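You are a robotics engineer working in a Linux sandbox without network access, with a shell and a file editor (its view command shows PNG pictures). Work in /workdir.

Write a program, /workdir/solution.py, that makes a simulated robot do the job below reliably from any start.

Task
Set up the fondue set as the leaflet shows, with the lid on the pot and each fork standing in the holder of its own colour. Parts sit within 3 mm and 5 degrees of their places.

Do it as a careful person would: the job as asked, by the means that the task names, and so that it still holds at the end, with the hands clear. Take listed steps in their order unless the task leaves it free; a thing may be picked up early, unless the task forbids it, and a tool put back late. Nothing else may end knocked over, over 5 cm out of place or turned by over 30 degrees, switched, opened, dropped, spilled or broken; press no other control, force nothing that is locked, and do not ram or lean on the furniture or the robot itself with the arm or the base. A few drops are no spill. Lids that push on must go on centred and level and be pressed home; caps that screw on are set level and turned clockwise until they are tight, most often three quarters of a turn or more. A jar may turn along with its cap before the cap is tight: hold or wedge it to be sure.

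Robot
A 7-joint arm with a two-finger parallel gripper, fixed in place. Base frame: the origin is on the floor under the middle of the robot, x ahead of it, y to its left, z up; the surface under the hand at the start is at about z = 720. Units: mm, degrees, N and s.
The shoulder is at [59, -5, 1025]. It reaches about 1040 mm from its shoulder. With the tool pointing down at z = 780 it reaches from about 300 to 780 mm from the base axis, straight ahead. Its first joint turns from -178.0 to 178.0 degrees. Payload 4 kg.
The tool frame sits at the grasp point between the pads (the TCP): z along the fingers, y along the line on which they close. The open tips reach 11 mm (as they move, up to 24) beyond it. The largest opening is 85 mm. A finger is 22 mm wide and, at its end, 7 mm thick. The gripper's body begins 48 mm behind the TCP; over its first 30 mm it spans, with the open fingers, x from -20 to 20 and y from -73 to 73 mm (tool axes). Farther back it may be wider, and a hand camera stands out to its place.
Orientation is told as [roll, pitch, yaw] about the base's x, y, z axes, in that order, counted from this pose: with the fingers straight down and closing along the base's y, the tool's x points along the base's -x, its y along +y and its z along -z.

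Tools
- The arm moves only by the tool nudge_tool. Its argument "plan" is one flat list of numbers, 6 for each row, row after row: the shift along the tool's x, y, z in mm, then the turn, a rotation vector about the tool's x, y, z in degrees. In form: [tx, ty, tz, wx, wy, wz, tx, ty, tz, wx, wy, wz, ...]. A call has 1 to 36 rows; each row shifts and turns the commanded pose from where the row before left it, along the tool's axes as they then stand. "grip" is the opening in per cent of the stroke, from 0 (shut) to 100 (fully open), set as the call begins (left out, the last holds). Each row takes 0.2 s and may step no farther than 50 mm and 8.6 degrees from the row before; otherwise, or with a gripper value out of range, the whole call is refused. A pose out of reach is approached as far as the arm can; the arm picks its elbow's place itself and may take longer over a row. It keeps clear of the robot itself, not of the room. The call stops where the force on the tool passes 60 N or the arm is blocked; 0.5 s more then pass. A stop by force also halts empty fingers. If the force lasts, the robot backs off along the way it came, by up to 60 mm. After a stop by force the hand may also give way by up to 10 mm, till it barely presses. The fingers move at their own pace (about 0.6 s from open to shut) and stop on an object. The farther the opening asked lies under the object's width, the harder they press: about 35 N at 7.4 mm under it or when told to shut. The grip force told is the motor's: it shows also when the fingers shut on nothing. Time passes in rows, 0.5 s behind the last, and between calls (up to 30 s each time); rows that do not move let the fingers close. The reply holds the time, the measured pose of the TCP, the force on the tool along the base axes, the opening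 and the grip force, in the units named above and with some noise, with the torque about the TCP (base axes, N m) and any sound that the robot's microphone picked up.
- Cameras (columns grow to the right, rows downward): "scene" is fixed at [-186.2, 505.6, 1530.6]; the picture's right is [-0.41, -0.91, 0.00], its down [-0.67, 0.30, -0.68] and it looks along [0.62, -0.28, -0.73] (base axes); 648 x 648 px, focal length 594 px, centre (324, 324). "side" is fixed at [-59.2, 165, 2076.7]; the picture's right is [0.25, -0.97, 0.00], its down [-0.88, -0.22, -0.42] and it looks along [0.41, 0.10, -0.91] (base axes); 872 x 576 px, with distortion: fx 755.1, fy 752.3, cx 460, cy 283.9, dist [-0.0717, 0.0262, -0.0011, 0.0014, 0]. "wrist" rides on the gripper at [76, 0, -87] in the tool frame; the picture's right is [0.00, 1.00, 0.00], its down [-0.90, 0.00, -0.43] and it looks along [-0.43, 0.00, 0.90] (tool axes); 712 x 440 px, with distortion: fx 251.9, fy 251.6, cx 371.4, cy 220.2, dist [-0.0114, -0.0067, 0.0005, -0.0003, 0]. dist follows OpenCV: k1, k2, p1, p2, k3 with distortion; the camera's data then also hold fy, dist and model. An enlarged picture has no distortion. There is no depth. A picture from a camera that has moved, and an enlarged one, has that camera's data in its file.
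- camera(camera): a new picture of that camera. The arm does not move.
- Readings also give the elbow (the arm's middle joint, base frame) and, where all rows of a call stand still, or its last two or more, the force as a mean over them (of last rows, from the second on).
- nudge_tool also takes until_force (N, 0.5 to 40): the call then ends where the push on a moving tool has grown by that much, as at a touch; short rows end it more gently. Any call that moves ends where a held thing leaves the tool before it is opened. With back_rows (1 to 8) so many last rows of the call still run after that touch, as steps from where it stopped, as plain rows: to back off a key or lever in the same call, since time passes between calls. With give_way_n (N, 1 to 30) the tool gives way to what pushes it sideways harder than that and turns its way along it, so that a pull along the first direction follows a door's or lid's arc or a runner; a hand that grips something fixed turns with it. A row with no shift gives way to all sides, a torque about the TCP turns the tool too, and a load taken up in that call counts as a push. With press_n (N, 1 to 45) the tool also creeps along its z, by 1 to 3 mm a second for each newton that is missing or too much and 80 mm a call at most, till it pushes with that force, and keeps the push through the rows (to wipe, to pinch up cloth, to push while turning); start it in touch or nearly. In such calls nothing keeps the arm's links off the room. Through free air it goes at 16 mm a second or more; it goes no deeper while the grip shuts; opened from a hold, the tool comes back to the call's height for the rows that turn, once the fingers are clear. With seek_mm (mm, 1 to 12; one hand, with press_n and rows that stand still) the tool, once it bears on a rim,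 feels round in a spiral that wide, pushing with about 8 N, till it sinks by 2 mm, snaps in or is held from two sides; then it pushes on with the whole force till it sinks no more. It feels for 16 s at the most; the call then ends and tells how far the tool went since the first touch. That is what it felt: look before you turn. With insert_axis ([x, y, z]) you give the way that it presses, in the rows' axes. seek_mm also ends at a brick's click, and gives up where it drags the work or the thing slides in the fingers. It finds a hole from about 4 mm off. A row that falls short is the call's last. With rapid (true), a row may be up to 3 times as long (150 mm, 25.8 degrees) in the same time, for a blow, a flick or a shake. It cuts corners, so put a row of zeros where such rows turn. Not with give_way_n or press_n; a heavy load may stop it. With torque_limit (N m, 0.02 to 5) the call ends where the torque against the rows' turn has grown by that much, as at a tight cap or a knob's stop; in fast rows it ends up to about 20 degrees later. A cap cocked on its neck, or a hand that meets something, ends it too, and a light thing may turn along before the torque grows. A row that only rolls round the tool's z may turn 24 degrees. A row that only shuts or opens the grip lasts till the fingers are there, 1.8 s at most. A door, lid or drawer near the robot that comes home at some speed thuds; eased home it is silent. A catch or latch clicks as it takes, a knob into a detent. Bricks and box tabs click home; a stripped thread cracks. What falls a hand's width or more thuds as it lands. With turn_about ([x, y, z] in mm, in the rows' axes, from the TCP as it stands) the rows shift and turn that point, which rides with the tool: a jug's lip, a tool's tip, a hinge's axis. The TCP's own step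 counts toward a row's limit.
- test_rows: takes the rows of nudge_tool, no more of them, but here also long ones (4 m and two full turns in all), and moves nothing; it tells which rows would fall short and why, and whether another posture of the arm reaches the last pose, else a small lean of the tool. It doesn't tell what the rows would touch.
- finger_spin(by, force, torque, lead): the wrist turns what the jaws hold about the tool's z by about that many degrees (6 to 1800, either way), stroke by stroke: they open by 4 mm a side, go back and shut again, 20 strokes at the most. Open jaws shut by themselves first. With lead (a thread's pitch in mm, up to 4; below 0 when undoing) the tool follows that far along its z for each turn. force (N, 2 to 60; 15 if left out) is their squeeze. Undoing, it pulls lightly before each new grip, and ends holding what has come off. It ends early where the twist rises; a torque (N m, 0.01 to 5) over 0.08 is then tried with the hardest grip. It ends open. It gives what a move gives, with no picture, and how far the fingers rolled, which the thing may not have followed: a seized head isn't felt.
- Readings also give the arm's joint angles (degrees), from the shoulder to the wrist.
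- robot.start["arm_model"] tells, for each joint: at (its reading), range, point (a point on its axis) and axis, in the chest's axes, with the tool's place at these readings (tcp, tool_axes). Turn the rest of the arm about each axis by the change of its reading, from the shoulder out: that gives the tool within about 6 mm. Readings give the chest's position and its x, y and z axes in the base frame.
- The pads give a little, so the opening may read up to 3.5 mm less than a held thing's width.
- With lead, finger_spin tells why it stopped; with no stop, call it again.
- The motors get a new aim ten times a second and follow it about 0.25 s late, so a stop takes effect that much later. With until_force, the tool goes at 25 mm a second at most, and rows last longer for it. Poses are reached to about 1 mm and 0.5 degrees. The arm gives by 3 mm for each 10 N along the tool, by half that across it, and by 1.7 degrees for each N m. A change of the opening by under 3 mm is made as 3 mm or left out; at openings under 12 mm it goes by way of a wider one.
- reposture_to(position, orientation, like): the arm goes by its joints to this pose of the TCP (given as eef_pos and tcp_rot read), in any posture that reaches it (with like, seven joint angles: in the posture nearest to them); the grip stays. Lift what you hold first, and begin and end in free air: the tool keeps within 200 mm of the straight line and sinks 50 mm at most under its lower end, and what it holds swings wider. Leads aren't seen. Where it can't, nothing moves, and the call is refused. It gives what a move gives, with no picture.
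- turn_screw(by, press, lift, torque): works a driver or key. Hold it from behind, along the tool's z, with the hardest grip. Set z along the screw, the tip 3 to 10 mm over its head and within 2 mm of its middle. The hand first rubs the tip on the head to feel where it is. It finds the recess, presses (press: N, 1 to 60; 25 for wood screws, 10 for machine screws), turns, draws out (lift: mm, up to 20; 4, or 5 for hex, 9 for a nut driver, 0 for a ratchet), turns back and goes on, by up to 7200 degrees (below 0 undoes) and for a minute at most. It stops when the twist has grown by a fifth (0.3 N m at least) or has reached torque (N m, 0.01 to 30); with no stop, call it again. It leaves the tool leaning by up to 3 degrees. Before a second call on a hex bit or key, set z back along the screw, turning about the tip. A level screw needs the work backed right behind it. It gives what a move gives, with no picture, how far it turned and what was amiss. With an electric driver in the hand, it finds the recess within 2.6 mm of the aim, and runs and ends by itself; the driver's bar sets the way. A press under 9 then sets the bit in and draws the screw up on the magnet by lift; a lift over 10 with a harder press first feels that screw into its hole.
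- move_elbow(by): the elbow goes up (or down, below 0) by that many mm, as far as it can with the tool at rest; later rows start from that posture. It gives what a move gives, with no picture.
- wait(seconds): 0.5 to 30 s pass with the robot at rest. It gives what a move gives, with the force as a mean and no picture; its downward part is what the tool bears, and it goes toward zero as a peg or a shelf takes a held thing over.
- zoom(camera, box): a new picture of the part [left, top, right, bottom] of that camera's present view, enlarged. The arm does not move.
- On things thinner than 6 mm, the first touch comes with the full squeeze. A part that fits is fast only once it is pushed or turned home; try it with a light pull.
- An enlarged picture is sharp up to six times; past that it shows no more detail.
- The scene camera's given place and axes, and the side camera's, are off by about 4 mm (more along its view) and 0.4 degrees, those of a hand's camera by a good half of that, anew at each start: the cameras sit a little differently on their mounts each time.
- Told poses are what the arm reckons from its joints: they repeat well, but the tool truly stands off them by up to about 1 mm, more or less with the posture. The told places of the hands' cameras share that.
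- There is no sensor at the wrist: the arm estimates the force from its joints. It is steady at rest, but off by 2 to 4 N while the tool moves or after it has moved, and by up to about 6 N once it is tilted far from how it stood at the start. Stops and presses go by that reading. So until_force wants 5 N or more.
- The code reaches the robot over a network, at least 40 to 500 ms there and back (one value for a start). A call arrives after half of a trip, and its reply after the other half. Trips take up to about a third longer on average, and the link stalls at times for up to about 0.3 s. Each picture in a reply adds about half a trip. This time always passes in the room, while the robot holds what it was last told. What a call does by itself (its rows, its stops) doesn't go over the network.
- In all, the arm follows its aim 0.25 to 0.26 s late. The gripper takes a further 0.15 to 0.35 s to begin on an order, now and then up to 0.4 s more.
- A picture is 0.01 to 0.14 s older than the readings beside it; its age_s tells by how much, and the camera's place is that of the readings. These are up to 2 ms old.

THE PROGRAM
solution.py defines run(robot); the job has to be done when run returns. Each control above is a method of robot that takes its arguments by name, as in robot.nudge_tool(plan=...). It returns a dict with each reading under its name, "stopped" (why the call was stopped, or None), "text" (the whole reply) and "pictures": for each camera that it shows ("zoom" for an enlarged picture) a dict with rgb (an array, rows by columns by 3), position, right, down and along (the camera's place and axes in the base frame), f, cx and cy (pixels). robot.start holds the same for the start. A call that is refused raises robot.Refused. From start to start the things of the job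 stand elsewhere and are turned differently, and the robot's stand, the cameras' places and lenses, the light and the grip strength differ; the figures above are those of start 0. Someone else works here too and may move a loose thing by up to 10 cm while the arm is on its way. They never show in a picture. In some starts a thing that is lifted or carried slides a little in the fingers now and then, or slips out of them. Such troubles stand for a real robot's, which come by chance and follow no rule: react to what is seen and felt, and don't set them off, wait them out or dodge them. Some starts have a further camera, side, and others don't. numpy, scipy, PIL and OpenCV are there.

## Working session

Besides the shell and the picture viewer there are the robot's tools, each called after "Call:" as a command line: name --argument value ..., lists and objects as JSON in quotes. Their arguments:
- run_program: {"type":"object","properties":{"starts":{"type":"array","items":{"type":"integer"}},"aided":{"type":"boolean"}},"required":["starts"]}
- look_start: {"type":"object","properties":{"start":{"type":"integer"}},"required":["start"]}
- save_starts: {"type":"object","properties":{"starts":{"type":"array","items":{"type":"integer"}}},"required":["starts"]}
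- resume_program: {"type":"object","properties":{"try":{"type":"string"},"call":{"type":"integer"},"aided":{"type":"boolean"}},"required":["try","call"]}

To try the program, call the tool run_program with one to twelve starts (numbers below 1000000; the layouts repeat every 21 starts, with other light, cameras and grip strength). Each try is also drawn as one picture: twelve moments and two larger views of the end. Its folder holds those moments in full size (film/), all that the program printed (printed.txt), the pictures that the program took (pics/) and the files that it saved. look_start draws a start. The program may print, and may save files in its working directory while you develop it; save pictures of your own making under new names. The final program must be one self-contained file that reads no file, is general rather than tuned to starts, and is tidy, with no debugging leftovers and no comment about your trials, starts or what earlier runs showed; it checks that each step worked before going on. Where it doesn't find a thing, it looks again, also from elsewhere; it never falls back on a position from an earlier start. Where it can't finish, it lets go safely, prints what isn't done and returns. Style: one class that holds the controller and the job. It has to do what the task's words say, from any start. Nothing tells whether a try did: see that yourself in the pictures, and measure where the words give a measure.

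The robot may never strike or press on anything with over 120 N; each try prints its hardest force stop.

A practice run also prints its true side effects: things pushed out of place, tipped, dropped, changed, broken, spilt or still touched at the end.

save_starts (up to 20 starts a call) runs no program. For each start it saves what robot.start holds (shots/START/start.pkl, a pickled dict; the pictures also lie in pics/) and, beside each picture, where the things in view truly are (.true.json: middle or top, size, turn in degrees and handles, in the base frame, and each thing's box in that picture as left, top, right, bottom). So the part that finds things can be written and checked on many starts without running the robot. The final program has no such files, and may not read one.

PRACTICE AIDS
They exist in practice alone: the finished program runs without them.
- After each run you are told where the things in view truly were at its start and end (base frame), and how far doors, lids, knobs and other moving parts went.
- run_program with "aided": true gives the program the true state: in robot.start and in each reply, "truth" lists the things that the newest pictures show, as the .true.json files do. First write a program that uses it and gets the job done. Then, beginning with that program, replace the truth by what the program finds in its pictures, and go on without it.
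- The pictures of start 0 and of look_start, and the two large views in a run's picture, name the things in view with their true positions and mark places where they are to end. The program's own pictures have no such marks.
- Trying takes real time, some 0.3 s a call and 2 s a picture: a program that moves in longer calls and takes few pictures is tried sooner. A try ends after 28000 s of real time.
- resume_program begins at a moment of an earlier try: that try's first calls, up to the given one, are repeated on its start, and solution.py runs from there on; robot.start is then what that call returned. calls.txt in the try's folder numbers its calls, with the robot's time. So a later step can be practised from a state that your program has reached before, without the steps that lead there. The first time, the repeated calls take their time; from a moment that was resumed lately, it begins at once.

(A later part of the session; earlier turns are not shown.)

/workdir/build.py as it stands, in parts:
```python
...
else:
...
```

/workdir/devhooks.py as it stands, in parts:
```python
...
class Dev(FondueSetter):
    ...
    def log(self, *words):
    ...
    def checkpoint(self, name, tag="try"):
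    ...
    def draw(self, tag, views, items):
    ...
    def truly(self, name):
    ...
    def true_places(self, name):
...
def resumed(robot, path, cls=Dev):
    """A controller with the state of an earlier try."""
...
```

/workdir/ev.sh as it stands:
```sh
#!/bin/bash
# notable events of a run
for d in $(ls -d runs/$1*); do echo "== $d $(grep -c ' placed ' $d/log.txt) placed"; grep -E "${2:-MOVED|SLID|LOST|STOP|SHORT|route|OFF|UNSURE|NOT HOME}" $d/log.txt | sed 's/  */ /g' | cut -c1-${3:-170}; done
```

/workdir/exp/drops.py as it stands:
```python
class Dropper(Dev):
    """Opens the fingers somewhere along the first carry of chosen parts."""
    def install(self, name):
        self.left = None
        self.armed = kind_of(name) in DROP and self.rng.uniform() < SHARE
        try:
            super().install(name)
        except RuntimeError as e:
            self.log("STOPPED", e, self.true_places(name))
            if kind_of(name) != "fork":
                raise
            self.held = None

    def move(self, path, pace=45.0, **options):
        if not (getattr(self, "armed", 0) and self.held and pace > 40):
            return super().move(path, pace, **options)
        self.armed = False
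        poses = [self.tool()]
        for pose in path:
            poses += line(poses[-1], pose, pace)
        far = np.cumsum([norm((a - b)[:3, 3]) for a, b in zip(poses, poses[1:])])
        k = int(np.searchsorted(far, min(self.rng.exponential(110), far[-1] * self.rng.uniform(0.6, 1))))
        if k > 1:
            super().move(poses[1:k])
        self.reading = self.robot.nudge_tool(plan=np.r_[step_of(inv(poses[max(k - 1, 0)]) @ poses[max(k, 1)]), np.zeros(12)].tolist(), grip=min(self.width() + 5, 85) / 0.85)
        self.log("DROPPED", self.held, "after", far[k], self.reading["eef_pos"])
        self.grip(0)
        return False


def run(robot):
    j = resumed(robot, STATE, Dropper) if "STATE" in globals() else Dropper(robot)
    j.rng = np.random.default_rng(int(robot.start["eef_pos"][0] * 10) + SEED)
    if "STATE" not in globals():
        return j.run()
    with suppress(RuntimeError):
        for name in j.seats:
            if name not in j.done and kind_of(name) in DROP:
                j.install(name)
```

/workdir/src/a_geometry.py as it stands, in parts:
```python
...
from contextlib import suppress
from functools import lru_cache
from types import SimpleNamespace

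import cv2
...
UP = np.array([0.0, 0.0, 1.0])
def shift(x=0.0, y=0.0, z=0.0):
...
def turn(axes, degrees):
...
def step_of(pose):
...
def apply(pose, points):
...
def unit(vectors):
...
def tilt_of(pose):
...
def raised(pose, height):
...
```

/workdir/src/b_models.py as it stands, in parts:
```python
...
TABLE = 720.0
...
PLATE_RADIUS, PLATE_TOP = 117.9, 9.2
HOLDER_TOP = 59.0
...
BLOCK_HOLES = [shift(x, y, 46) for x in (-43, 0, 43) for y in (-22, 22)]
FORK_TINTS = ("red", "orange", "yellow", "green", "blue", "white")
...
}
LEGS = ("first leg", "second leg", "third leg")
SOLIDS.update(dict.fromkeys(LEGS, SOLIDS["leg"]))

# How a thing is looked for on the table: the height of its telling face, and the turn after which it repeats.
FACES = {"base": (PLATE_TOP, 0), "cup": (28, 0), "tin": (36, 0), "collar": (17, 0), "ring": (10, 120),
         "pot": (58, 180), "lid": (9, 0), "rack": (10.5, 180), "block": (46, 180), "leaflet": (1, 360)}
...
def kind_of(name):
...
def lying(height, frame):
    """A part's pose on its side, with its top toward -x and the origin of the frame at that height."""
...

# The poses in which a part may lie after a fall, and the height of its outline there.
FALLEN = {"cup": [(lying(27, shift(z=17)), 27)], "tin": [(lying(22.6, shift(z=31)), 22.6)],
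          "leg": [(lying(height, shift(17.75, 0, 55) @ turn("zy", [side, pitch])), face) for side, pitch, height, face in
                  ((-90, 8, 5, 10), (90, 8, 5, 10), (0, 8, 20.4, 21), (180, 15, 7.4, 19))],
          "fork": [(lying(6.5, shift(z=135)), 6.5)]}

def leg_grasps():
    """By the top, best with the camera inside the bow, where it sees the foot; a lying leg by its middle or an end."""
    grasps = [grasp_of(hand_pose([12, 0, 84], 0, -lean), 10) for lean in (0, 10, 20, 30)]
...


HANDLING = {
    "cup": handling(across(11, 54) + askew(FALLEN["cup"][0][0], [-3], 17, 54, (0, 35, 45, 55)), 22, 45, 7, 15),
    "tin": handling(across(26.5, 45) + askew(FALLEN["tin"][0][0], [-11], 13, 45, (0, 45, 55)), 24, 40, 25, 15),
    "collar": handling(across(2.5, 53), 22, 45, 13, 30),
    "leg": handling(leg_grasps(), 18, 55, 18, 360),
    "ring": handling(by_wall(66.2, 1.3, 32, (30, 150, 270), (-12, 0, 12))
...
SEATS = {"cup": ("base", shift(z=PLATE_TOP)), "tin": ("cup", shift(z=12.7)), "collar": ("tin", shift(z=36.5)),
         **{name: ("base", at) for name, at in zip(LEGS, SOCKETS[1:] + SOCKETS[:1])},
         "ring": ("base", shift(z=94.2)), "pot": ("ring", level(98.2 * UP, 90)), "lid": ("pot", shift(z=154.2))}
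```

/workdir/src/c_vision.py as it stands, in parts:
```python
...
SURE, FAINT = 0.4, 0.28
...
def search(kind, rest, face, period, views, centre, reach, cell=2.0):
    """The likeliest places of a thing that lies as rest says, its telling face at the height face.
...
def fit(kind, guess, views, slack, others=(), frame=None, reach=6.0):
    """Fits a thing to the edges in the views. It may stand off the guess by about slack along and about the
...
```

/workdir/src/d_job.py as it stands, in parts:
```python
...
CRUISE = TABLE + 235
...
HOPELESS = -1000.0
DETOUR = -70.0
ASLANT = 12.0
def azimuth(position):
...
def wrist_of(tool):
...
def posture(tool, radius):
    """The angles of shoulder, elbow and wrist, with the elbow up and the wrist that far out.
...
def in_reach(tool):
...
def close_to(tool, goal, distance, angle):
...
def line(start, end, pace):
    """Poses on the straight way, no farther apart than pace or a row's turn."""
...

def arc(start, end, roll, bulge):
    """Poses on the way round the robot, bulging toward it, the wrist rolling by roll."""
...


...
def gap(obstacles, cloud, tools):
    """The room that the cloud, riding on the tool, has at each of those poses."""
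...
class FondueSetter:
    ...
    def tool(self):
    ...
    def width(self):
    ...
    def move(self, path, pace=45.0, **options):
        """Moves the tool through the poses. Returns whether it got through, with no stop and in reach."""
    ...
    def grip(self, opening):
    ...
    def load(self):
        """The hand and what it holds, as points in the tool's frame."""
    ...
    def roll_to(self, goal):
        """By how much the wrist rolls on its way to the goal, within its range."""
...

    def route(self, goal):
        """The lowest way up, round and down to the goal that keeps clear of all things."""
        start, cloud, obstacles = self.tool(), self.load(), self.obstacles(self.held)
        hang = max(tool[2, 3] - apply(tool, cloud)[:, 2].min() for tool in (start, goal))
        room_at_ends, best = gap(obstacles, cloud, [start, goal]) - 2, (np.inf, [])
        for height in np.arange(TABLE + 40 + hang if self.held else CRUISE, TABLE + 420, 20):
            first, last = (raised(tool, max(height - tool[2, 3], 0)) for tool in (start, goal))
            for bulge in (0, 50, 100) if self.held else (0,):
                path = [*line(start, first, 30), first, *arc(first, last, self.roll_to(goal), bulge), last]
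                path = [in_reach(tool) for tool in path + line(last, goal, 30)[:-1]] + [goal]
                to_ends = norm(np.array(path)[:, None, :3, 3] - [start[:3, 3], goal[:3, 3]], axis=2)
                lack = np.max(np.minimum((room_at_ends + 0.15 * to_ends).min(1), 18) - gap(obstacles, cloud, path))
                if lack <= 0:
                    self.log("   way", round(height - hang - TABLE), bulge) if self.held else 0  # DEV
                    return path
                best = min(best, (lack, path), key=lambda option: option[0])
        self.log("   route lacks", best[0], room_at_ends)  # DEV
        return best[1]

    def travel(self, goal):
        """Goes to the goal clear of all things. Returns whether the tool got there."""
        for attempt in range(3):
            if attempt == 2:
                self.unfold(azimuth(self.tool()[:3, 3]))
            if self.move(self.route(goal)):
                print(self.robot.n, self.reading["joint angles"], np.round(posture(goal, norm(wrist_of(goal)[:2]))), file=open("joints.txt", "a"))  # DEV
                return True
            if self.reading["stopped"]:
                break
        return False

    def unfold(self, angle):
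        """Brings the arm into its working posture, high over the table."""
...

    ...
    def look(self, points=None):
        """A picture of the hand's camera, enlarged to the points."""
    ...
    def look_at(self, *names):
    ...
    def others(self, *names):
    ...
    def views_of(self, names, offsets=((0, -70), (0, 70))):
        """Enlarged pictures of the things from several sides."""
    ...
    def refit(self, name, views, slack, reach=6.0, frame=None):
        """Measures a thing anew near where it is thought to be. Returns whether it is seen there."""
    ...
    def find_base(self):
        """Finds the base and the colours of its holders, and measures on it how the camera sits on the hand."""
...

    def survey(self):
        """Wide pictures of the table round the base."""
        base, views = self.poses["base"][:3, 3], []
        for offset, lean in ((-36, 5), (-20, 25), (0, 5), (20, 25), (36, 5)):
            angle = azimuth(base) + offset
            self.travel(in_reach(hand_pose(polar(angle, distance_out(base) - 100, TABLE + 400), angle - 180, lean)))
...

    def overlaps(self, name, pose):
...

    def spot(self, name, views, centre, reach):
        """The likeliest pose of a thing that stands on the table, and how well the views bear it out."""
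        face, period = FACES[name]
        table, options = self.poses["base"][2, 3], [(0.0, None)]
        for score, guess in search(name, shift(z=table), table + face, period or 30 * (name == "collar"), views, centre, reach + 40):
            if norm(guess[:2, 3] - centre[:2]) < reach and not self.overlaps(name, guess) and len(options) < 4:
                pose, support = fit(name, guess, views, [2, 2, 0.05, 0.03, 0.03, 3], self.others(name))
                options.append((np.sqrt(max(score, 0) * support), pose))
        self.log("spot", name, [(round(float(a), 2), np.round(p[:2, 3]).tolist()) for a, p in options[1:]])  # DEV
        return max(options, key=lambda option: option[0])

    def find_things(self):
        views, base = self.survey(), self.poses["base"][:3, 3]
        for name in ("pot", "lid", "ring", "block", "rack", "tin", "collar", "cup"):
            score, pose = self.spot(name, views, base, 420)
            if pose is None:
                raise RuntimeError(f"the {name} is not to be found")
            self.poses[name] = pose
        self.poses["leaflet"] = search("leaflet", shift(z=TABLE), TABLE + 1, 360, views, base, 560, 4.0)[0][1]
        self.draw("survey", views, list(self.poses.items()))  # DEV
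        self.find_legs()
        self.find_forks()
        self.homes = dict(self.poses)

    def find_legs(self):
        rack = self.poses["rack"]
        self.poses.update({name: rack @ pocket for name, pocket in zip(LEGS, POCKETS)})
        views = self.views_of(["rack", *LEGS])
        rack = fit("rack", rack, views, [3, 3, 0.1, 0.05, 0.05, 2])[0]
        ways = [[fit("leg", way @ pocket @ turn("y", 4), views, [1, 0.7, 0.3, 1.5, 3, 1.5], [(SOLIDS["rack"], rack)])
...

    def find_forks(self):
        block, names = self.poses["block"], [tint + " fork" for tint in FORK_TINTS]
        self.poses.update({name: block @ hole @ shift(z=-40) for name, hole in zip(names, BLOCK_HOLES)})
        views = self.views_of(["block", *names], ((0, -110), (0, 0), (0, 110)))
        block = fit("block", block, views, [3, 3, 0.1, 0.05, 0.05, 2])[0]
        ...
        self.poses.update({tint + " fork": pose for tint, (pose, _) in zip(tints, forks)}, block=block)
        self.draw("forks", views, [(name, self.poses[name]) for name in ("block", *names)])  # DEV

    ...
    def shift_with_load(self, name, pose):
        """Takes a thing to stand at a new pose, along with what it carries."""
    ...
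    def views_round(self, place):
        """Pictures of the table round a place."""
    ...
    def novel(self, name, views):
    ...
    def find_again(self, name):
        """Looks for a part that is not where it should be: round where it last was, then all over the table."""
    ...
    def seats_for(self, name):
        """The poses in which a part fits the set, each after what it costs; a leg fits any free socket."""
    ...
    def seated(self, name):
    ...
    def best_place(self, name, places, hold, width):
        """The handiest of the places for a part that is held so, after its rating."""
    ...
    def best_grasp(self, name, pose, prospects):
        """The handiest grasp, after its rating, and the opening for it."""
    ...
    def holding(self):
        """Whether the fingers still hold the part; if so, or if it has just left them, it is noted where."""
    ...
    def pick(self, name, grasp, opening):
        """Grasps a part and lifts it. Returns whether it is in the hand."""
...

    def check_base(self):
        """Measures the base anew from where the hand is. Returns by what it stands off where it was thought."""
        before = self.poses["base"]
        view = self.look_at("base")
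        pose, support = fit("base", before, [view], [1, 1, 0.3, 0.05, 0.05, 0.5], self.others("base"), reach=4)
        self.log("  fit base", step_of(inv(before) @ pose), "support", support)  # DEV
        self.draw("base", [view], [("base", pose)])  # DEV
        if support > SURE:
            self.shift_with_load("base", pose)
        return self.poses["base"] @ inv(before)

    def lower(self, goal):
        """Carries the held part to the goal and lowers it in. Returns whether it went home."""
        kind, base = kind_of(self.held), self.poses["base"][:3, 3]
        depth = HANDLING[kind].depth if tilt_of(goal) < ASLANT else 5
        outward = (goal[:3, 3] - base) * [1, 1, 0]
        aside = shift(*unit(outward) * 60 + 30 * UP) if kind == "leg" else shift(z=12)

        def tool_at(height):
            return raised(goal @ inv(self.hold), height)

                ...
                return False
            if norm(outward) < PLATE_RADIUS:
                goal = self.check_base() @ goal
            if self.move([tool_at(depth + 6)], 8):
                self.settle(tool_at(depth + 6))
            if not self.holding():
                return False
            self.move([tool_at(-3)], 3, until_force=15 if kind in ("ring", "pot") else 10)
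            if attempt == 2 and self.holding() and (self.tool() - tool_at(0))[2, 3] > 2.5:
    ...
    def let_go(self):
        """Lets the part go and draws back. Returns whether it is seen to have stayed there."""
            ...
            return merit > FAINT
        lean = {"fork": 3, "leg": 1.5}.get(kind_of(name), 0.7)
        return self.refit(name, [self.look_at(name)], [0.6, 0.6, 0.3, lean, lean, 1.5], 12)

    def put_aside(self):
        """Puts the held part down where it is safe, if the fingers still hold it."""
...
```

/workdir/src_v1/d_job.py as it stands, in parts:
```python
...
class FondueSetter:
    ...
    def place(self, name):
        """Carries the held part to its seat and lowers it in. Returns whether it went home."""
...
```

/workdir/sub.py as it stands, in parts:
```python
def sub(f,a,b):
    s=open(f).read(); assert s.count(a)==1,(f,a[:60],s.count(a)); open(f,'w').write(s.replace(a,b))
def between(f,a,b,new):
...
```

```bash
cd /workdir && cat > /tmp/ed.py <<'EOF'
from sub import *
between(j,'    def route(self, goal):','    def unfold(','''    def route(self, goal):
        """The lowest way up, round and down to the goal that keeps clear of all things, and the room on it."""
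        start, cloud, obstacles = self.tool(), self.load(), self.obstacles(self.held)
        hang = max(tool[2, 3] - apply(tool, cloud)[:, 2].min() for tool in (start, goal))
        heights = np.arange(min(TABLE + 40 + hang if self.held else CRUISE, TABLE + 400), TABLE + 420, 20)
        for height, bulge in product(heights, (0, -50, 50, -100, 100) if self.held else (0,)):
            first, last = (raised(tool, max(height - tool[2, 3], 0)) for tool in (start, goal))
            over = [in_reach(tool) for tool in [first, *arc(first, last, self.roll_to(goal), bulge)]]
            if all(gap(obstacles, cloud, tools).min() > 13 for tools in (over[::5], densely(over))):
                break
        self.log("   way", self.held, round(height - hang - TABLE), bulge) if self.held else 0  # DEV
        path = [in_reach(tool) for tool in line(start, first, 30)[:-1] + over + line(last, goal, 30)[:-1]] + [goal]
        return path, gap(obstacles, cloud, densely([start, *path])).min()

    def travel(self, goal):
        """Goes to the goal clear of all things, by feel where it is tight. Returns whether the tool got there."""
        for attempt in range(3):
            if attempt == 2:
                self.unfold(azimuth(self.tool()[:3, 3]))
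            path, room = self.route(goal)
            self.log("   TIGHT route", room) if room < 3 else 0  # DEV
            if self.move(path, **({"until_force": 14} if room < 3 else {})):
                print(self.robot.n, self.reading["joint angles"], np.round(posture(goal, norm(wrist_of(goal)[:2]))), file=open("joints.txt", "a"))  # DEV
                return True
            if self.reading["stopped"]:
                break
        return False

''')
sub(j,'''def arc(start, end, roll, bulge):''','''def densely(path):
    return path[:1] + [pose for start, end in zip(path, path[1:]) for pose in line(start, end, 14)]


def arc(start, end, roll, bulge):''')
sub(g,'from functools import lru_cache\n','from functools import lru_cache\nfrom itertools import product\n')
sub(j,'''    def survey(self):
        """Wide pictures of the table round the base."""
        base, views = self.poses["base"][:3, 3], []
        for offset, lean in ((-36, 5), (-20, 25), (0, 5), (20, 25), (36, 5)):
''','''    def survey(self, stations=((-36, 5), (-20, 25), (0, 5), (20, 25), (36, 5))):
        """Wide pictures of the table round the base, each at an angle from it and with a lean of the hand."""
        base, views = self.poses["base"][:3, 3], []
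        for offset, lean in stations:
''')
between(j,'    def spot(self','    def find_legs','''    def spot(self, name, views, centre, reach):
        """How well the views bear out the likeliest pose of a thing that stands on the table, and that pose."""
        (face, period), table, options = FACES[name], self.poses["base"][2, 3], [(0.0, None)]
        for score, guess in search(name, shift(z=table), table + face, period, views, centre, reach + 40):
            if norm(guess[:2, 3] - centre[:2]) < reach and not self.overlaps(name, guess) and len(options) < 4:
                pose, support = fit(name, guess, views, [2, 2, 0.05, 0.03, 0.03, 3], self.others(name))
                options.append((np.sqrt(max(score, 0) * support), pose))
        self.log("spot", name, [(round(float(a), 2), np.round(p[:2, 3]).tolist()) for a, p in options[1:]])  # DEV
        return max(options, key=lambda option: option[0])

    def find_things(self):
        views, base = self.survey(), self.poses["base"][:3, 3]
        for name in ("pot", "lid", "ring", "block", "rack", "tin", "collar", "cup"):
            score, pose = self.spot(name, views, base, 420)
            if score < FAINT + 0.05 and pose is not None:
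                score, pose = self.spot(name, self.novel(name, self.views_round(pose[:3, 3])), pose[:3, 3], 130)
            if score < FAINT:
                wider = self.survey(((-60, 15), (-30, -15), (-10, 35), (10, -15), (30, 35), (60, 15)))
                score, pose = self.spot(name, self.novel(name, wider), base, 560)
            if score < FAINT / 2:
                raise RuntimeError(f"the {name} is not to be found")
            self.poses[name] = pose
        self.poses["leaflet"] = search("leaflet", shift(z=TABLE), TABLE + 1, 360, views, base, 560, 4.0)[0][1]
        self.draw("survey", views, list(self.poses.items()))  # DEV
        self.find_legs()
        self.find_forks()
        self.homes = dict(self.poses)

''')
sub(m,'"collar": (17, 0)','"collar": (17, 30)')
EOF
python3 /tmp/ed.py; grep -n "FACES\[" src/*.py
```

```text
src/d_job.py:369:        (face, period), table, options = FACES[name], self.poses["base"][2, 3], [(0.0, None)]
src/d_job.py:452:                        turned = wrap(yaw_of(found) - yaw_of(pose), FACES[name][1] or 360)
src/d_job.py:462:        rests += [(np.eye(4), *FACES[kind])] if kind in FACES else []
```

```bash
cd /workdir && cat > /tmp/ed.py <<'EOF'
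from sub import *
between(j,'    def check_base(self):','    def lower(self','''    def check_base(self):
        """Measures the base anew from where the hand is, and looks round for it if it is not there."""
        guess, view = self.poses["base"], self.look_at("base")
        pose, support = fit("base", guess, [view], [1, 1, 0.3, 0.05, 0.05, 0.5], self.others("base"), reach=4)
        self.log("  fit base", step_of(inv(guess) @ pose), "support", support)  # DEV
        self.draw("base", [view], [("base", pose)])  # DEV
        if support > SURE:
            return self.shift_with_load("base", pose)
        views, table = self.views_round(guess[:3, 3]), guess[2, 3]
        for _, guess in search("base", shift(z=table), table + HOLDER_TOP, 360, views, guess[:3, 3], 240, 1.5):
            self.shift_with_load("base", guess)
            pose, support = fit("base", guess, views, [4, 4, 0.3, 0.05, 0.05, 3], self.others("base"), reach=9)
            self.log("  BASE again", pose[:3, 3], "support", support)  # DEV
            self.draw("base", views, [("base", pose)])  # DEV
            if support > SURE:
                return self.shift_with_load("base", pose)
        raise RuntimeError("the base is not to be found")

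''')
sub(j,'''            if norm(outward) < PLATE_RADIUS:
                goal = self.check_base() @ goal
''','''            if norm(outward) < PLATE_RADIUS:
                on_base = inv(self.poses["base"]) @ goal
                self.check_base()
                goal = self.poses["base"] @ on_base
                if not close_to(self.tool(), tool_at(depth + 22), 15, 10):
                    continue
''')
between(j,'    def install(self, name):','def run(robot):','''    def install(self, name):
        """Brings a part into its seat, from wherever it is or comes to be."""
        for _ in range(7):
            if self.seated(name):
                break
            self.checkpoint(name)  # DEV
            part, upright = HANDLING[kind_of(name)], tilt_of(self.poses[name]) < ASLANT
            prospects = [0] * len(part.grasps) if upright and part.spin <= 30 else self.prospects(name)
            rating, grasp, opening = self.best_grasp(name, self.poses[name], prospects)
            if rating == HOPELESS:
                raise RuntimeError(f"the {name} lies where the fingers cannot get at it")
            if self.pick(name, grasp, opening):
                rating, goal = self.best_place(name, self.seats_for(name), self.hold, grasp.width)
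                if not (rating > DETOUR and self.lower(goal)):
                    self.put_aside()
            if not (self.holding() and self.let_go()):
                self.log("LOST", name, self.tool()[:3, 3])  # DEV
                self.checkpoint(name, "lost")  # DEV
                self.find_again(name)
            self.log("placed" if self.seated(name) else "UNSEATED", name, min((step_of(inv(s) @ self.poses[name]) for _, s in self.seats_for(name)), key=norm), self.truly(name))  # DEV
        if not self.seated(name):
            raise RuntimeError(f"the {name} could not be put in its place")
        self.done.append(name)

    # ------------------------------------------------------------ the whole job

    def look_over(self):
        """Looks at the finished set, and puts back the lid or any fork that has left its place."""
        names = ["lid", *FORKS]
        views = self.views_of(names, ((0, -110), (0, 110)))
        astray = [name for name in names if not (self.check_placed(name, views) and self.seated(name))]
        self.log("ASTRAY" if astray else "all well", astray)  # DEV
        self.done = [name for name in self.done if name not in astray]
        for name in astray:
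            self.find_again(name)
            self.install(name)

    def withdraw(self):
        """Puts down what the fingers may still hold, and takes the hand clear."""
        with suppress(RuntimeError):
            self.put_aside()
        if self.holding():
            self.let_go()
        self.move([in_reach(raised(self.tool(), max(CRUISE + 100 - self.tool()[2, 3], 0)))])

    def run(self):
        try:
            self.find_base()
            self.find_things()
            nearest_first = sorted(FORKS, key=lambda name: norm((self.poses[name] - self.poses["base"])[:3, 3]))
            for name in [*SEATS, *nearest_first]:
                self.install(name)
            self.look_over()
            print("The fondue set is set up.")
        except (RuntimeError, self.robot.Refused) as trouble:
            print(f"Stopped: {trouble}. Not in place:", ", ".join(n for n in [*SEATS, *FORKS] if n not in self.done))
            self.log("STOPPED", trouble)  # DEV
        self.withdraw()


''')
sub(j,'''        lean = {"fork": 3, "leg": 1.5}.get(kind_of(name), 0.7)
        return self.refit(name, [self.look_at(name)], [0.6, 0.6, 0.3, lean, lean, 1.5], 12)
''','''        return self.check_placed(name, [self.look_at(name)])

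    def check_placed(self, name, views):
        lean = {"fork": 3, "leg": 1.5}.get(kind_of(name), 0.7)
        return self.refit(name, views, [0.6, 0.6, 0.3, lean, lean, 1.5], 12)
''')
sub(j,'''        block, names = self.poses["block"], [tint + " fork" for tint in FORK_TINTS]
        self.poses.update({name: block @ hole @ shift(z=-40) for name, hole in zip(names, BLOCK_HOLES)})
        views = self.views_of(["block", *names], ((0, -110), (0, 0), (0, 110)))''','''        block = self.poses["block"]
        self.poses.update({name: block @ hole @ shift(z=-40) for name, hole in zip(FORKS, BLOCK_HOLES)})
        views = self.views_of(["block", *FORKS], ((0, -110), (0, 0), (0, 110)))''')
sub(j,'''for name in ("block", *names)])  # DEV''','''for name in ("block", *FORKS)])  # DEV''')
sub(m,'''LEGS = ("first leg", "second leg", "third leg")
''','''LEGS = ("first leg", "second leg", "third leg")
FORKS = tuple(tint + " fork" for tint in FORK_TINTS)
''')
between(m,'# The poses in which a part may lie','def leg_grasps','''# The poses in which a part may lie after a fall, and the height of its outline there.
FALLEN = {"cup": [(lying(27, shift(z=17)), 27)], "tin": [(lying(22.6, shift(z=31)), 22.6)],
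          "fork": [(lying(6.5, shift(z=135)), 6.5)],
          "leg": [(lying(height, shift(17.75, 0, 55) @ turn("zy", angles)), face) for angles, height, face in
                  (((-90, 8), 5, 10), ((90, 8), 5, 10), ((0, 8), 20.4, 21), ((180, 15), 7.4, 19))]}


''')
s=open('exp/drops.py').read()
s=s.replace('''        self.grip(0)
        return False''','''        self.grip(0)
        self.reading["stopped"] = "the held thing left the tool"
        return False''').replace('''            self.held = None
''','''            self.held = None
            self.done.append(name)
''').replace('''    def move(self''','''    def look_over(self):
        pass

    def move(self''')
open('exp/drops.py','w').write(s)
EOF
python3 /tmp/ed.py; python3 build.py
```

```text
1696 lines
```

Call:
run_program --starts '[21,28,29,30,34,35]' --aided true

```text
start 21: the program ran to its end; ended at 615 s after 331 calls; force stops 0; side effects: none; picture: runs/023_start21/film.png
truly, at the start (base frame, mm): fondue stand base middle [479.0, 316.0, 749.0], turned -45.0 degrees; burner cup middle [179.0, 298.0, 734.0], turned -131.0 degrees; fuel tin middle [272.0, 278.0, 738.0], turned -45.0 degrees; flame collar middle [386.0, 113.0, 728.0], turned 76.0 degrees; bowed leg middle [443.0, 624.0, 781.0], turned 40.0 degrees; bowed leg middle [476.0, 584.0, 781.0], turned 40.0 degrees; bowed leg middle [510.0, 545.0, 781.0], turned 40.0 degrees; pot ring middle [342.0, 484.0, 725.0], turned -23.0 degrees; fondue pot middle [706.0, 185.0, 751.0], turned 53.0 degrees; pot lid middle [563.0, 28.0, 740.0], turned -28.0 degrees; red fondue fork middle [242.0, 407.0, 808.0], turned -45.0 degrees; yellow fondue fork middle [181.0, 407.0, 808.0], turned -45.0 degrees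; green fondue fork middle [272.0, 377.0, 808.0], turned -45.0 degrees; blue fondue fork middle [211.0, 376.0, 808.0], turned -45.0 degrees; white fondue fork middle [241.0, 346.0, 808.0], turned -45.0 degrees; orange fondue fork middle [212.0, 438.0, 808.0], turned -45.0 degrees
truly, at the end (base frame, mm): fondue stand base middle [479.0, 316.0, 749.0], turned -45.0 degrees; burner cup middle [479.0, 316.0, 743.0], turned 169.0 degrees; fuel tin middle [479.0, 316.0, 751.0], turned 89.0 degrees; flame collar middle [479.0, 316.0, 765.0], turned 105.0 degrees; bowed leg middle [428.0, 266.0, 778.0], turned -135.0 degrees; bowed leg middle [460.0, 385.0, 778.0], turned 105.0 degrees; bowed leg middle [548.0, 298.0, 778.0], turned -15.0 degrees; pot ring middle [487.0, 314.0, 819.0], turned 75.0 degrees; fondue pot middle [480.0, 317.0, 849.0], turned 45.0 degrees; pot lid middle [480.0, 316.0, 894.0], turned 2.0 degrees; red fondue fork middle [406.0, 392.0, 812.0], turned -92.0 degrees; yellow fondue fork middle [384.0, 355.0, 812.0], turned -90.0 degrees; green fondue fork middle [375.0, 305.0, 812.0], turned -135.0 degrees; blue fondue fork middle [473.0, 217.0, 812.0], turned -135.0 degrees; white fondue fork middle [513.0, 220.0, 811.0], turned 104.0 degrees; orange fondue fork middle [551.0, 240.0, 812.0], turned -90.0 degrees
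The fondue set is set up.

start 28: the program ran to its end; ended at 523 s after 306 calls; force stops 0; side effects: none; picture: runs/023_start28/film.png
truly, at the start (base frame, mm): fondue stand base middle [479.0, 316.0, 749.0], turned -45.0 degrees; burner cup middle [289.0, 244.0, 734.0], turned -52.0 degrees; fuel tin middle [376.0, 135.0, 738.0], turned 142.0 degrees; flame collar middle [436.0, 83.0, 728.0], turned -126.0 degrees; bowed leg middle [454.0, 616.0, 781.0], turned 50.0 degrees; bowed leg middle [494.0, 583.0, 781.0], turned 50.0 degrees; bowed leg middle [534.0, 550.0, 781.0], turned 50.0 degrees; pot ring middle [344.0, 486.0, 725.0], turned -28.0 degrees; fondue pot middle [720.0, 216.0, 751.0], turned -64.0 degrees; pot lid middle [569.0, 119.0, 740.0], turned -46.0 degrees; red fondue fork middle [234.0, 403.0, 808.0], turned -52.0 degrees; yellow fondue fork middle [173.0, 410.0, 808.0], turned -52.0 degrees; green fondue fork middle [260.0, 369.0, 808.0], turned -52.0 degrees; blue fondue fork middle [199.0, 376.0, 808.0], turned -52.0 degrees; white fondue fork middle [225.0, 342.0, 808.0], turned -52.0 degrees; orange fondue fork middle [207.0, 437.0, 808.0], turned -52.0 degrees
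truly, at the end (base frame, mm): fondue stand base middle [479.0, 316.0, 749.0], turned -45.0 degrees; burner cup middle [479.0, 316.0, 743.0], turned -97.0 degrees; fuel tin middle [479.0, 315.0, 751.0], turned -172.0 degrees; flame collar middle [479.0, 314.0, 765.0], turned -105.0 degrees; bowed leg middle [428.0, 265.0, 778.0], turned -135.0 degrees; bowed leg middle [460.0, 385.0, 778.0], turned 105.0 degrees; bowed leg middle [548.0, 298.0, 778.0], turned -15.0 degrees; pot ring middle [473.0, 310.0, 819.0], turned -45.0 degrees; fondue pot middle [479.0, 315.0, 849.0], turned -135.0 degrees; pot lid middle [480.0, 314.0, 894.0], turned -31.0 degrees; red fondue fork middle [407.0, 384.0, 811.0], turned 0.0 degrees; yellow fondue fork middle [383.0, 351.0, 812.0], turned -46.0 degrees; green fondue fork middle [375.0, 309.0, 811.0], turned -135.0 degrees; blue fondue fork middle [470.0, 211.0, 812.0], turned 135.0 degrees; white fondue fork middle [512.0, 217.0, 812.0], turned 120.0 degrees; orange fondue fork middle [555.0, 242.0, 811.0], turned -119.0 degrees
The fondue set is set up.

start 29: the program ran to its end; ended at 644 s after 307 calls; force stops 0; side effects: none; picture: runs/023_start29/film.png
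truly, at the start (base frame, mm): fondue stand base middle [514.0, 281.0, 749.0], turned -45.0 degrees; burner cup middle [309.0, 237.0, 734.0], turned -43.0 degrees; fuel tin middle [383.0, 158.0, 738.0], turned -165.0 degrees; flame collar middle [473.0, 68.0, 728.0], turned -71.0 degrees; bowed leg middle [472.0, 595.0, 781.0], turned 47.0 degrees; bowed leg middle [510.0, 559.0, 781.0], turned 47.0 degrees; bowed leg middle [548.0, 523.0, 781.0], turned 47.0 degrees; pot ring middle [378.0, 448.0, 725.0], turned -23.0 degrees; fondue pot middle [811.0, 166.0, 751.0], turned 124.0 degrees; pot lid middle [706.0, -20.0, 740.0], turned 172.0 degrees; red fondue fork middle [248.0, 355.0, 808.0], turned -28.0 degrees; yellow fondue fork middle [190.0, 336.0, 808.0], turned -28.0 degrees; green fondue fork middle [286.0, 335.0, 808.0], turned -28.0 degrees; blue fondue fork middle [228.0, 316.0, 808.0], turned -28.0 degrees; white fondue fork middle [265.0, 296.0, 808.0], turned -28.0 degrees; orange fondue fork middle [210.0, 375.0, 808.0], turned -28.0 degrees
truly, at the end (base frame, mm): fondue stand base middle [514.0, 281.0, 749.0], turned -45.0 degrees; burner cup middle [514.0, 281.0, 743.0], turned -28.0 degrees; fuel tin middle [514.0, 282.0, 751.0], turned -179.0 degrees; flame collar middle [514.0, 281.0, 765.0], turned -45.0 degrees; bowed leg middle [464.0, 231.0, 778.0], turned -135.0 degrees; bowed leg middle [495.0, 350.0, 778.0], turned 105.0 degrees; bowed leg middle [583.0, 262.0, 778.0], turned -15.0 degrees; pot ring middle [508.0, 275.0, 819.0], turned -45.0 degrees; fondue pot middle [515.0, 282.0, 849.0], turned -135.0 degrees; pot lid middle [516.0, 282.0, 894.0], turned -158.0 degrees; red fondue fork middle [441.0, 353.0, 811.0], turned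 179.0 degrees; yellow fondue fork middle [419.0, 319.0, 811.0], turned -15.0 degrees; green fondue fork middle [416.0, 273.0, 812.0], turned -135.0 degrees; blue fondue fork middle [508.0, 177.0, 811.0], turned -136.0 degrees; white fondue fork middle [545.0, 187.0, 812.0], turned -61.0 degrees; orange fondue fork middle [590.0, 208.0, 811.0], turned -105.0 degrees
The fondue set is set up.

start 30: the program ran to its end; ended at 662 s after 370 calls; force stops 0; side effects: none; picture: runs/023_start30/film.png
truly, at the start (base frame, mm): fondue stand base middle [488.0, 374.0, 749.0], turned -45.0 degrees; burner cup middle [243.0, 278.0, 734.0], turned 26.0 degrees; fuel tin middle [356.0, 252.0, 738.0], turned -80.0 degrees; flame collar middle [414.0, 197.0, 728.0], turned -61.0 degrees; bowed leg middle [374.0, 683.0, 781.0], turned 50.0 degrees; bowed leg middle [415.0, 650.0, 781.0], turned 50.0 degrees; bowed leg middle [455.0, 617.0, 781.0], turned 50.0 degrees; pot ring middle [305.0, 530.0, 725.0], turned -20.0 degrees; fondue pot middle [771.0, 196.0, 751.0], turned -122.0 degrees; pot lid middle [553.0, 125.0, 740.0], turned -47.0 degrees; red fondue fork middle [218.0, 444.0, 808.0], turned -45.0 degrees; yellow fondue fork middle [157.0, 444.0, 808.0], turned -45.0 degrees; green fondue fork middle [248.0, 414.0, 808.0], turned -45.0 degrees; blue fondue fork middle [187.0, 413.0, 808.0], turned -45.0 degrees; white fondue fork middle [217.0, 383.0, 808.0], turned -45.0 degrees; orange fondue fork middle [188.0, 475.0, 808.0], turned -45.0 degrees
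truly, at the end (base frame, mm): fondue stand base middle [488.0, 374.0, 749.0], turned -45.0 degrees; burner cup middle [488.0, 375.0, 743.0], turned 11.0 degrees; fuel tin middle [488.0, 374.0, 751.0], turned -172.0 degrees; flame collar middle [489.0, 374.0, 765.0], turned -45.0 degrees; bowed leg middle [437.0, 324.0, 778.0], turned -135.0 degrees; bowed leg middle [470.0, 443.0, 778.0], turned 105.0 degrees; bowed leg middle [557.0, 355.0, 778.0], turned -15.0 degrees; pot ring middle [482.0, 368.0, 819.0], turned -45.0 degrees; fondue pot middle [487.0, 374.0, 849.0], turned -135.0 degrees; pot lid middle [487.0, 373.0, 894.0], turned -17.0 degrees; red fondue fork middle [419.0, 447.0, 812.0], turned -1.0 degrees; yellow fondue fork middle [395.0, 412.0, 811.0], turned -45.0 degrees; green fondue fork middle [385.0, 368.0, 812.0], turned -136.0 degrees; blue fondue fork middle [478.0, 273.0, 811.0], turned 180.0 degrees; white fondue fork middle [519.0, 277.0, 811.0], turned 120.0 degrees; orange fondue fork middle [556.0, 303.0, 811.0], turned -106.0 degrees
The fondue set is set up.

start 34: the program ran to its end; ended at 570 s after 291 calls; force stops 0; side effects: fo white on the floor; picture: runs/023_start34/film.png
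truly, at the start (base frame, mm): fondue stand base middle [508.0, 378.0, 749.0], turned -46.0 degrees; burner cup middle [212.0, 375.0, 734.0], turned -145.0 degrees; fuel tin middle [324.0, 330.0, 738.0], turned -69.0 degrees; flame collar middle [445.0, 193.0, 728.0], turned -72.0 degrees; bowed leg middle [435.0, 697.0, 781.0], turned 42.0 degrees; bowed leg middle [470.0, 658.0, 781.0], turned 42.0 degrees; bowed leg middle [505.0, 620.0, 781.0], turned 42.0 degrees; pot ring middle [335.0, 566.0, 725.0], turned -47.0 degrees; fondue pot middle [762.0, 207.0, 751.0], turned 7.0 degrees; pot lid middle [551.0, 105.0, 740.0], turned 47.0 degrees; red fondue fork middle [254.0, 480.0, 808.0], turned -45.0 degrees; yellow fondue fork middle [192.0, 479.0, 808.0], turned -45.0 degrees; green fondue fork middle [284.0, 449.0, 808.0], turned -45.0 degrees; blue fondue fork middle [222.0, 449.0, 808.0], turned -45.0 degrees; white fondue fork middle [253.0, 418.0, 808.0], turned -45.0 degrees; orange fondue fork middle [223.0, 510.0, 808.0], turned -45.0 degrees
truly, at the end (base frame, mm): fondue stand base middle [508.0, 378.0, 749.0], turned -46.0 degrees; burner cup middle [509.0, 378.0, 743.0], turned 109.0 degrees; fuel tin middle [508.0, 377.0, 751.0], turned -85.0 degrees; flame collar middle [509.0, 377.0, 765.0], turned -46.0 degrees; bowed leg middle [457.0, 329.0, 778.0], turned -136.0 degrees; bowed leg middle [491.0, 447.0, 778.0], turned 104.0 degrees; bowed leg middle [577.0, 359.0, 778.0], turned -16.0 degrees; pot ring middle [517.0, 376.0, 819.0], turned 74.0 degrees; fondue pot middle [509.0, 379.0, 849.0], turned 45.0 degrees; pot lid middle [508.0, 378.0, 894.0], turned 76.0 degrees; red fondue fork middle [253.0, 479.0, 808.0], turned -45.0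 degrees; yellow fondue fork middle [192.0, 479.0, 808.0], turned -45.0 degrees; green fondue fork middle [403.0, 370.0, 812.0], turned 44.0 degrees; blue fondue fork middle [222.0, 448.0, 808.0], turned -45.0 degrees; white fondue fork middle [748.0, -218.0, 6.0], turned 122.0 degrees; orange fondue fork middle [223.0, 510.0, 808.0], turned -45.0 degrees
Stopped: the white fork lies where the fingers cannot get at it. Not in place: red fork, orange fork, yellow fork, blue fork, white fork

start 35: the program ran to its end; ended at 573 s after 308 calls; force stops 0; side effects: none; picture: runs/023_start35/film.png
truly, at the start (base frame, mm): fondue stand base middle [474.0, 285.0, 749.0], turned -42.0 degrees; burner cup middle [241.0, 249.0, 734.0], turned 166.0 degrees; fuel tin middle [285.0, 181.0, 738.0], turned -47.0 degrees; flame collar middle [365.0, 100.0, 728.0], turned -49.0 degrees; bowed leg middle [386.0, 605.0, 781.0], turned 40.0 degrees; bowed leg middle [419.0, 566.0, 781.0], turned 40.0 degrees; bowed leg middle [453.0, 526.0, 781.0], turned 40.0 degrees; pot ring middle [305.0, 458.0, 725.0], turned -25.0 degrees; fondue pot middle [711.0, 147.0, 751.0], turned 122.0 degrees; pot lid middle [532.0, 40.0, 740.0], turned -128.0 degrees; red fondue fork middle [201.0, 383.0, 808.0], turned -47.0 degrees; yellow fondue fork middle [139.0, 385.0, 808.0], turned -47.0 degrees; green fondue fork middle [230.0, 352.0, 808.0], turned -47.0 degrees; blue fondue fork middle [169.0, 353.0, 808.0], turned -47.0 degrees; white fondue fork middle [198.0, 322.0, 808.0], turned -47.0 degrees; orange fondue fork middle [171.0, 415.0, 808.0], turned -47.0 degrees
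truly, at the end (base frame, mm): fondue stand base middle [474.0, 285.0, 749.0], turned -42.0 degrees; burner cup middle [474.0, 285.0, 743.0], turned -176.0 degrees; fuel tin middle [473.0, 284.0, 751.0], turned -75.0 degrees; flame collar middle [473.0, 284.0, 765.0], turned -42.0 degrees; bowed leg middle [426.0, 232.0, 778.0], turned -132.0 degrees; bowed leg middle [452.0, 353.0, 778.0], turned 108.0 degrees; bowed leg middle [544.0, 270.0, 778.0], turned -12.0 degrees; pot ring middle [468.0, 279.0, 819.0], turned -42.0 degrees; fondue pot middle [475.0, 286.0, 849.0], turned -133.0 degrees; pot lid middle [475.0, 286.0, 894.0], turned -95.0 degrees; red fondue fork middle [398.0, 350.0, 811.0], turned -178.0 degrees; yellow fondue fork middle [374.0, 313.0, 811.0], turned -43.0 degrees; green fondue fork middle [374.0, 270.0, 811.0], turned -132.0 degrees; blue fondue fork middle [474.0, 182.0, 812.0], turned -178.0 degrees; white fondue fork middle [511.0, 190.0, 811.0], turned -72.0 degrees; orange fondue fork middle [554.0, 215.0, 811.0], turned -103.0 degrees
The fondue set is set up.
```

```bash
cd /workdir && ./ev.sh 023 "MOVED|SLID|LOST|STOP|SHORT|TIGHT|OFF|NOT HOME|ASTRAY|BASE" 150; sed 's/  */ /g' runs/023_start34/log.txt | awk '/grasp white fork/{f=1} f' | cut -c1-200 | head -14;  grep -h " way .*fork" runs/023*/log.txt | awk '{printf "%s/%s ", $6,$7}'
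```

```text
== runs/023_start21 15 placed
 144.5 #68 STOP stopped in row 13: the force on the tool changed by as much as was ask [479.7, 316.8, 781.2] [1.4, 0.6, 0.2] 44.4
 167.1 #82 hold SLID [ 2.78 0.12 3.03 0.02 -2.58 -0.26] foot [1.65 0.11 3.06] [0.19 0.74 0.73 0.73 0.72 0.17 0.17] 53.2
 284.2 #150 hold SLID [-0.01 1.92 1.62 4.71 0.36 -0.67] foot [ 0.93 -0.32 6.97] [0.37 0.37 0.68 0.68 0.32 0.24 0.2 ] 32.4
 289.7 #151 STOP stopped in row 19: the held thing left the tool; the commanded pose is [473.7, 450.5, 880.9] [0.7, 0.8, -1.0] 0.0
 289.7 #151 LOST ring [473.7 450.5 880.9]
 293.9 #154 MOVED pot ring [342.0, 484.0, 737.0] -> [531.0, 404.0, 734.0] tilt 7 job ring tcp [443.7, 504.3, 1025.0]
== runs/023_start28 15 placed
 391.2 #227 STOP stopped in row 21: the force on the tool changed by as much as was ask [514.4, 219.5, 881.5] [1.7, 0.0, 1.4] 12.8
== runs/023_start29 15 placed
== runs/023_start30 15 placed
 124.4 #61 STOP stopped in row 5: the held thing left the tool; the commanded pose is [410.2, 301.3, 820.5] [0.6, -2.0, 0.9] 20.4
 124.4 #61 LOST tin [410.2 301.3 820.5]
 129.5 #64 MOVED fuel tin [355.0, 252.0, 767.0] -> [375.0, 270.0, 738.0] tilt 0 job tin tcp [349.7, 421.8, 1024.2]
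 162.6 #83 STOP stopped in row 4: the held thing left the tool; the commanded pose is [419.9, 312.1, 819.6] [-0.5, -2.9, 1.7] 0.0
 162.6 #83 LOST tin [419.9 312.1 819.6]
 167.6 #86 MOVED fuel tin [376.0, 270.0, 766.0] -> [359.0, 261.0, 738.0] tilt 0 job tin tcp [359.7, 431.1, 1025.1]
 199.5 #104 STOP stopped in row 5: the held thing left the tool; the commanded pose is [428.5, 323.2, 825.5] [0.8, -0.6, 0.4] 20.4
 199.5 #104 LOST tin [428.5 323.2 825.5]
 204.6 #107 MOVED fuel tin [359.0, 261.0, 766.0] -> [428.0, 261.0, 744.0] tilt 20 job tin tcp [367.6, 442.7, 1023.8]
 396.2 #219 hold SLID [ 0.2 1.56 2.53 4.06 -0.18 0.17] foot [-0.07 -0.3 7.16] [0.35 0.36 0.7 0.7 0.7 0.33 0.16] 31.9
== runs/023_start34 10 placed
 109.5 #46 hold SLID [-0.17 0.22 -0.45 -0.03 2.12 -0.04] foot [ 1.06 0.23 -0.58] [0.49 0.56 0.56 0.56 0.2 0.22 0.19] 54.1
 285.7 #145 MOVED pot ring [335.0, 566.0, 725.0] -> [367.0, 510.0, 725.0] tilt 0 job ring tcp [403.6, 553.7, 790.4]
 285.7 #145 LOST ring [403.6 553.7 790.4]
 454.3 #237 STOP stopped in row 10: the held thing left the tool; the commanded pose is [304.8, 313.7, 944.1] [-1.1, 0.7, 0.9] 0.0
 454.3 #237 LOST white fork [304.8 313.7 944.1]
 459.4 #240 MOVED white fondue fork [250.0, 415.0, 862.0] -> [748.0, -218.0, 6.0] tilt 90 job white fork tcp [225.3, 422.5, 1024.6]
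 479.2 #250 closely white fork 0.18 [379.54 151.18 748.06] TRUE-mine [ 368.5 -369.2 -742.1] tilt 90/106.5 OFF
 488.8 #256 closely white fork 0.2 [348.24 179.96 732.83] TRUE-mine [ 399.8 -398. -726.8] tilt 90/94.3 OFF
 499.8 #262 closely white fork 0.04 [183.37 365.65 911.77] TRUE-mine [ 564.6 -583.7 -905.8] tilt 90/108.3 OFF
 545.0 #278 closely white fork 0.32 [629.91 591.78 726.98] TRUE-mine [ 118.1 -809.8 -721. ] tilt 90/89.7 OFF
 553.7 #284 closely white fork 0.29 [728.31 497.31 726.53] TRUE-mine [ 19.7 -715.3 -720.5] tilt 90/90.1 OFF
 564.8 #290 closely white fork 0.03 [467.51 559.05 922. ] TRUE-mine [ 280.5 -777. -916. ] tilt 90/123.7 OFF
 564.8 #290 UNSEATED white fork [-79.45 281.99 -2.58 1.69 -89.74 1.7 ] TRUE-mine [ 118.1 -809.8 -721. ] tilt 90/89.7 OFF
 564.8 #290 STOPPED the white fork lies where the fingers cannot get at it
== runs/023_start35 15 placed
 227.1 #117 hold SLID [ 0.54 0.12 -1.5 -0.1 -2.5 -0.09] foot [-3.11 0.26 -1.08] [0.47 0.58 0.58 0.58 0.44 0.34 0.31] 9.9
 439.1 #229 grasp white fork twist 69.53 lean 4.52 bend 43.87 width 13 cost 0.0
 443.7 #232 fit white fork [ 0.78 0.3 -0.05 -0.07 -0.2 -0. ] support 0.76
 443.7 #232 TRUE-mine [ 0.5 -0. -0.1] tilt 5/4.6
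 448.7 #234 gripped 12.7 [ 0.2 -0.27 -0. 0.08 0.01 0.18] [1.4, 0.6, 1.0] 43.9
 451.1 #236 hold firm [ 0.13 0.2 0.18 -0.08 0.19 -0. ] foot [0.65 0.41 0.18] [0.75 0.75 0.75 0.74 0.58 0.51 0.29] 12.7
 451.1 #236 TRUE-mine [ 0.7 -0.1 0.1] in tool [-0.6 0.4 -0.1] tilt 5/4.5
 451.1 #236 lower white fork twist 73.74 lean 0.2 bend 62.18
 451.1 #236 way white fork 40 100
 454.3 #237 STOP stopped in row 10: the held thing left the tool; the commanded pose is [304.8, 313.7, 944.1] [-1.1, 0.7, 0.9] 0.0
 454.3 #237 LOST white fork [304.8 313.7 944.1]
 459.4 #240 MOVED white fondue fork [250.0, 415.0, 862.0] -> [748.0, -218.0, 6.0] tilt 90 job white fork tcp [225.3, 422.5, 1024.6]
 465.1 #244 again white fork [(0.24, [315, 217, 736], 81), (0.24, [315, 217, 736], 81), (0.24, [276, 251, 729], 86), (0.22, [282, 248, 741], 78)] [([748.0, -218.0, 6.0], 90)]
 479.2 #250 options [0.18 0.16 0.16 0.19 0.15 0.18]
 479.2 #250 closely white fork 0.18 [379.54 151.18 748.06] TRUE-mine [ 368.5 -369.2 -742.1] tilt 90/106.5 OFF
40/0 40/100 40/0 40/100 180/-100 40/0 40/0 40/100 40/0 40/100 180/-100 40/0 40/0 160/100 40/0 60/100 200/50 40/0 40/0 40/100 40/0 40/50 180/-100 40/0 40/0 40/100 40/0 180/50 40/0 40/100 180/-100 40/0 
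```

View /workdir/runs/023_start34/film.png

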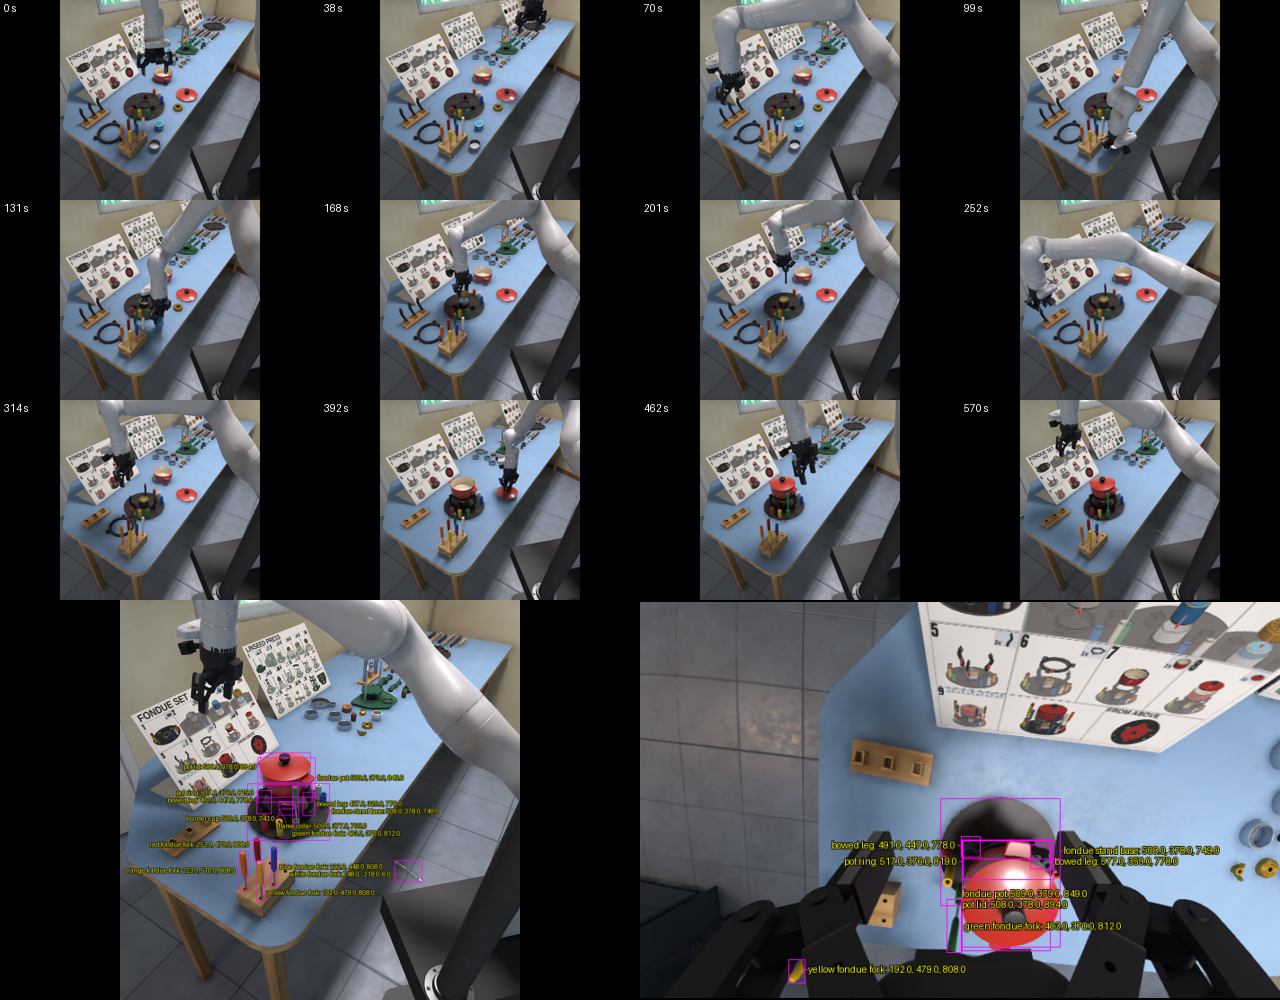

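```bash
cd /workdir && cat > exp/fs.py <<'EOF'
def run(robot):
    j = resumed(robot, STATE)
    name = j.job
    part = HANDLING["fork"]
    rating, grasp, opening = j.best_grasp(name, j.poses[name], [0] * len(part.grasps))
    j.pick(name, grasp, opening)
    t0 = j.tool()
    d = unit((j.poses["base"] - t0)[:3, 3] * [1, 1, 0])
    side = np.cross(d, UP)
    pts = [d * 20 * k for k in range(1, 5)] + [d * 80 - UP * 10 * k for k in range(1, 6)] + [d * 80 - UP * 50 + side * 15 * k for k in range(1, 10)]
    for p in pts:
        ok = j.move([shift(*p) @ t0], 20)
        v = j.look()
        print(round(j.reading["clock"], 1), np.round(p), j.width(), j.reading["grasp_force"], j.reading["stopped"], j.true_places(name))
        if not ok or j.width() < 5:
            break
    for k in range(3):
        j.robot.wait(seconds=0.5); j.look(); print(j.true_places(name))
EOF
ls runs/023_start34/state*white*; python3 build.py exp/fs.py runs/023_start34/state_229_try_white_fork.pkl
```

```text
runs/023_start34/state_229_try_white_fork.pkl
runs/023_start34/state_237_lost_white_fork.pkl
runs/023_start34/state_290_try_white_fork.pkl
resume 023_start34 229
1720 lines
```

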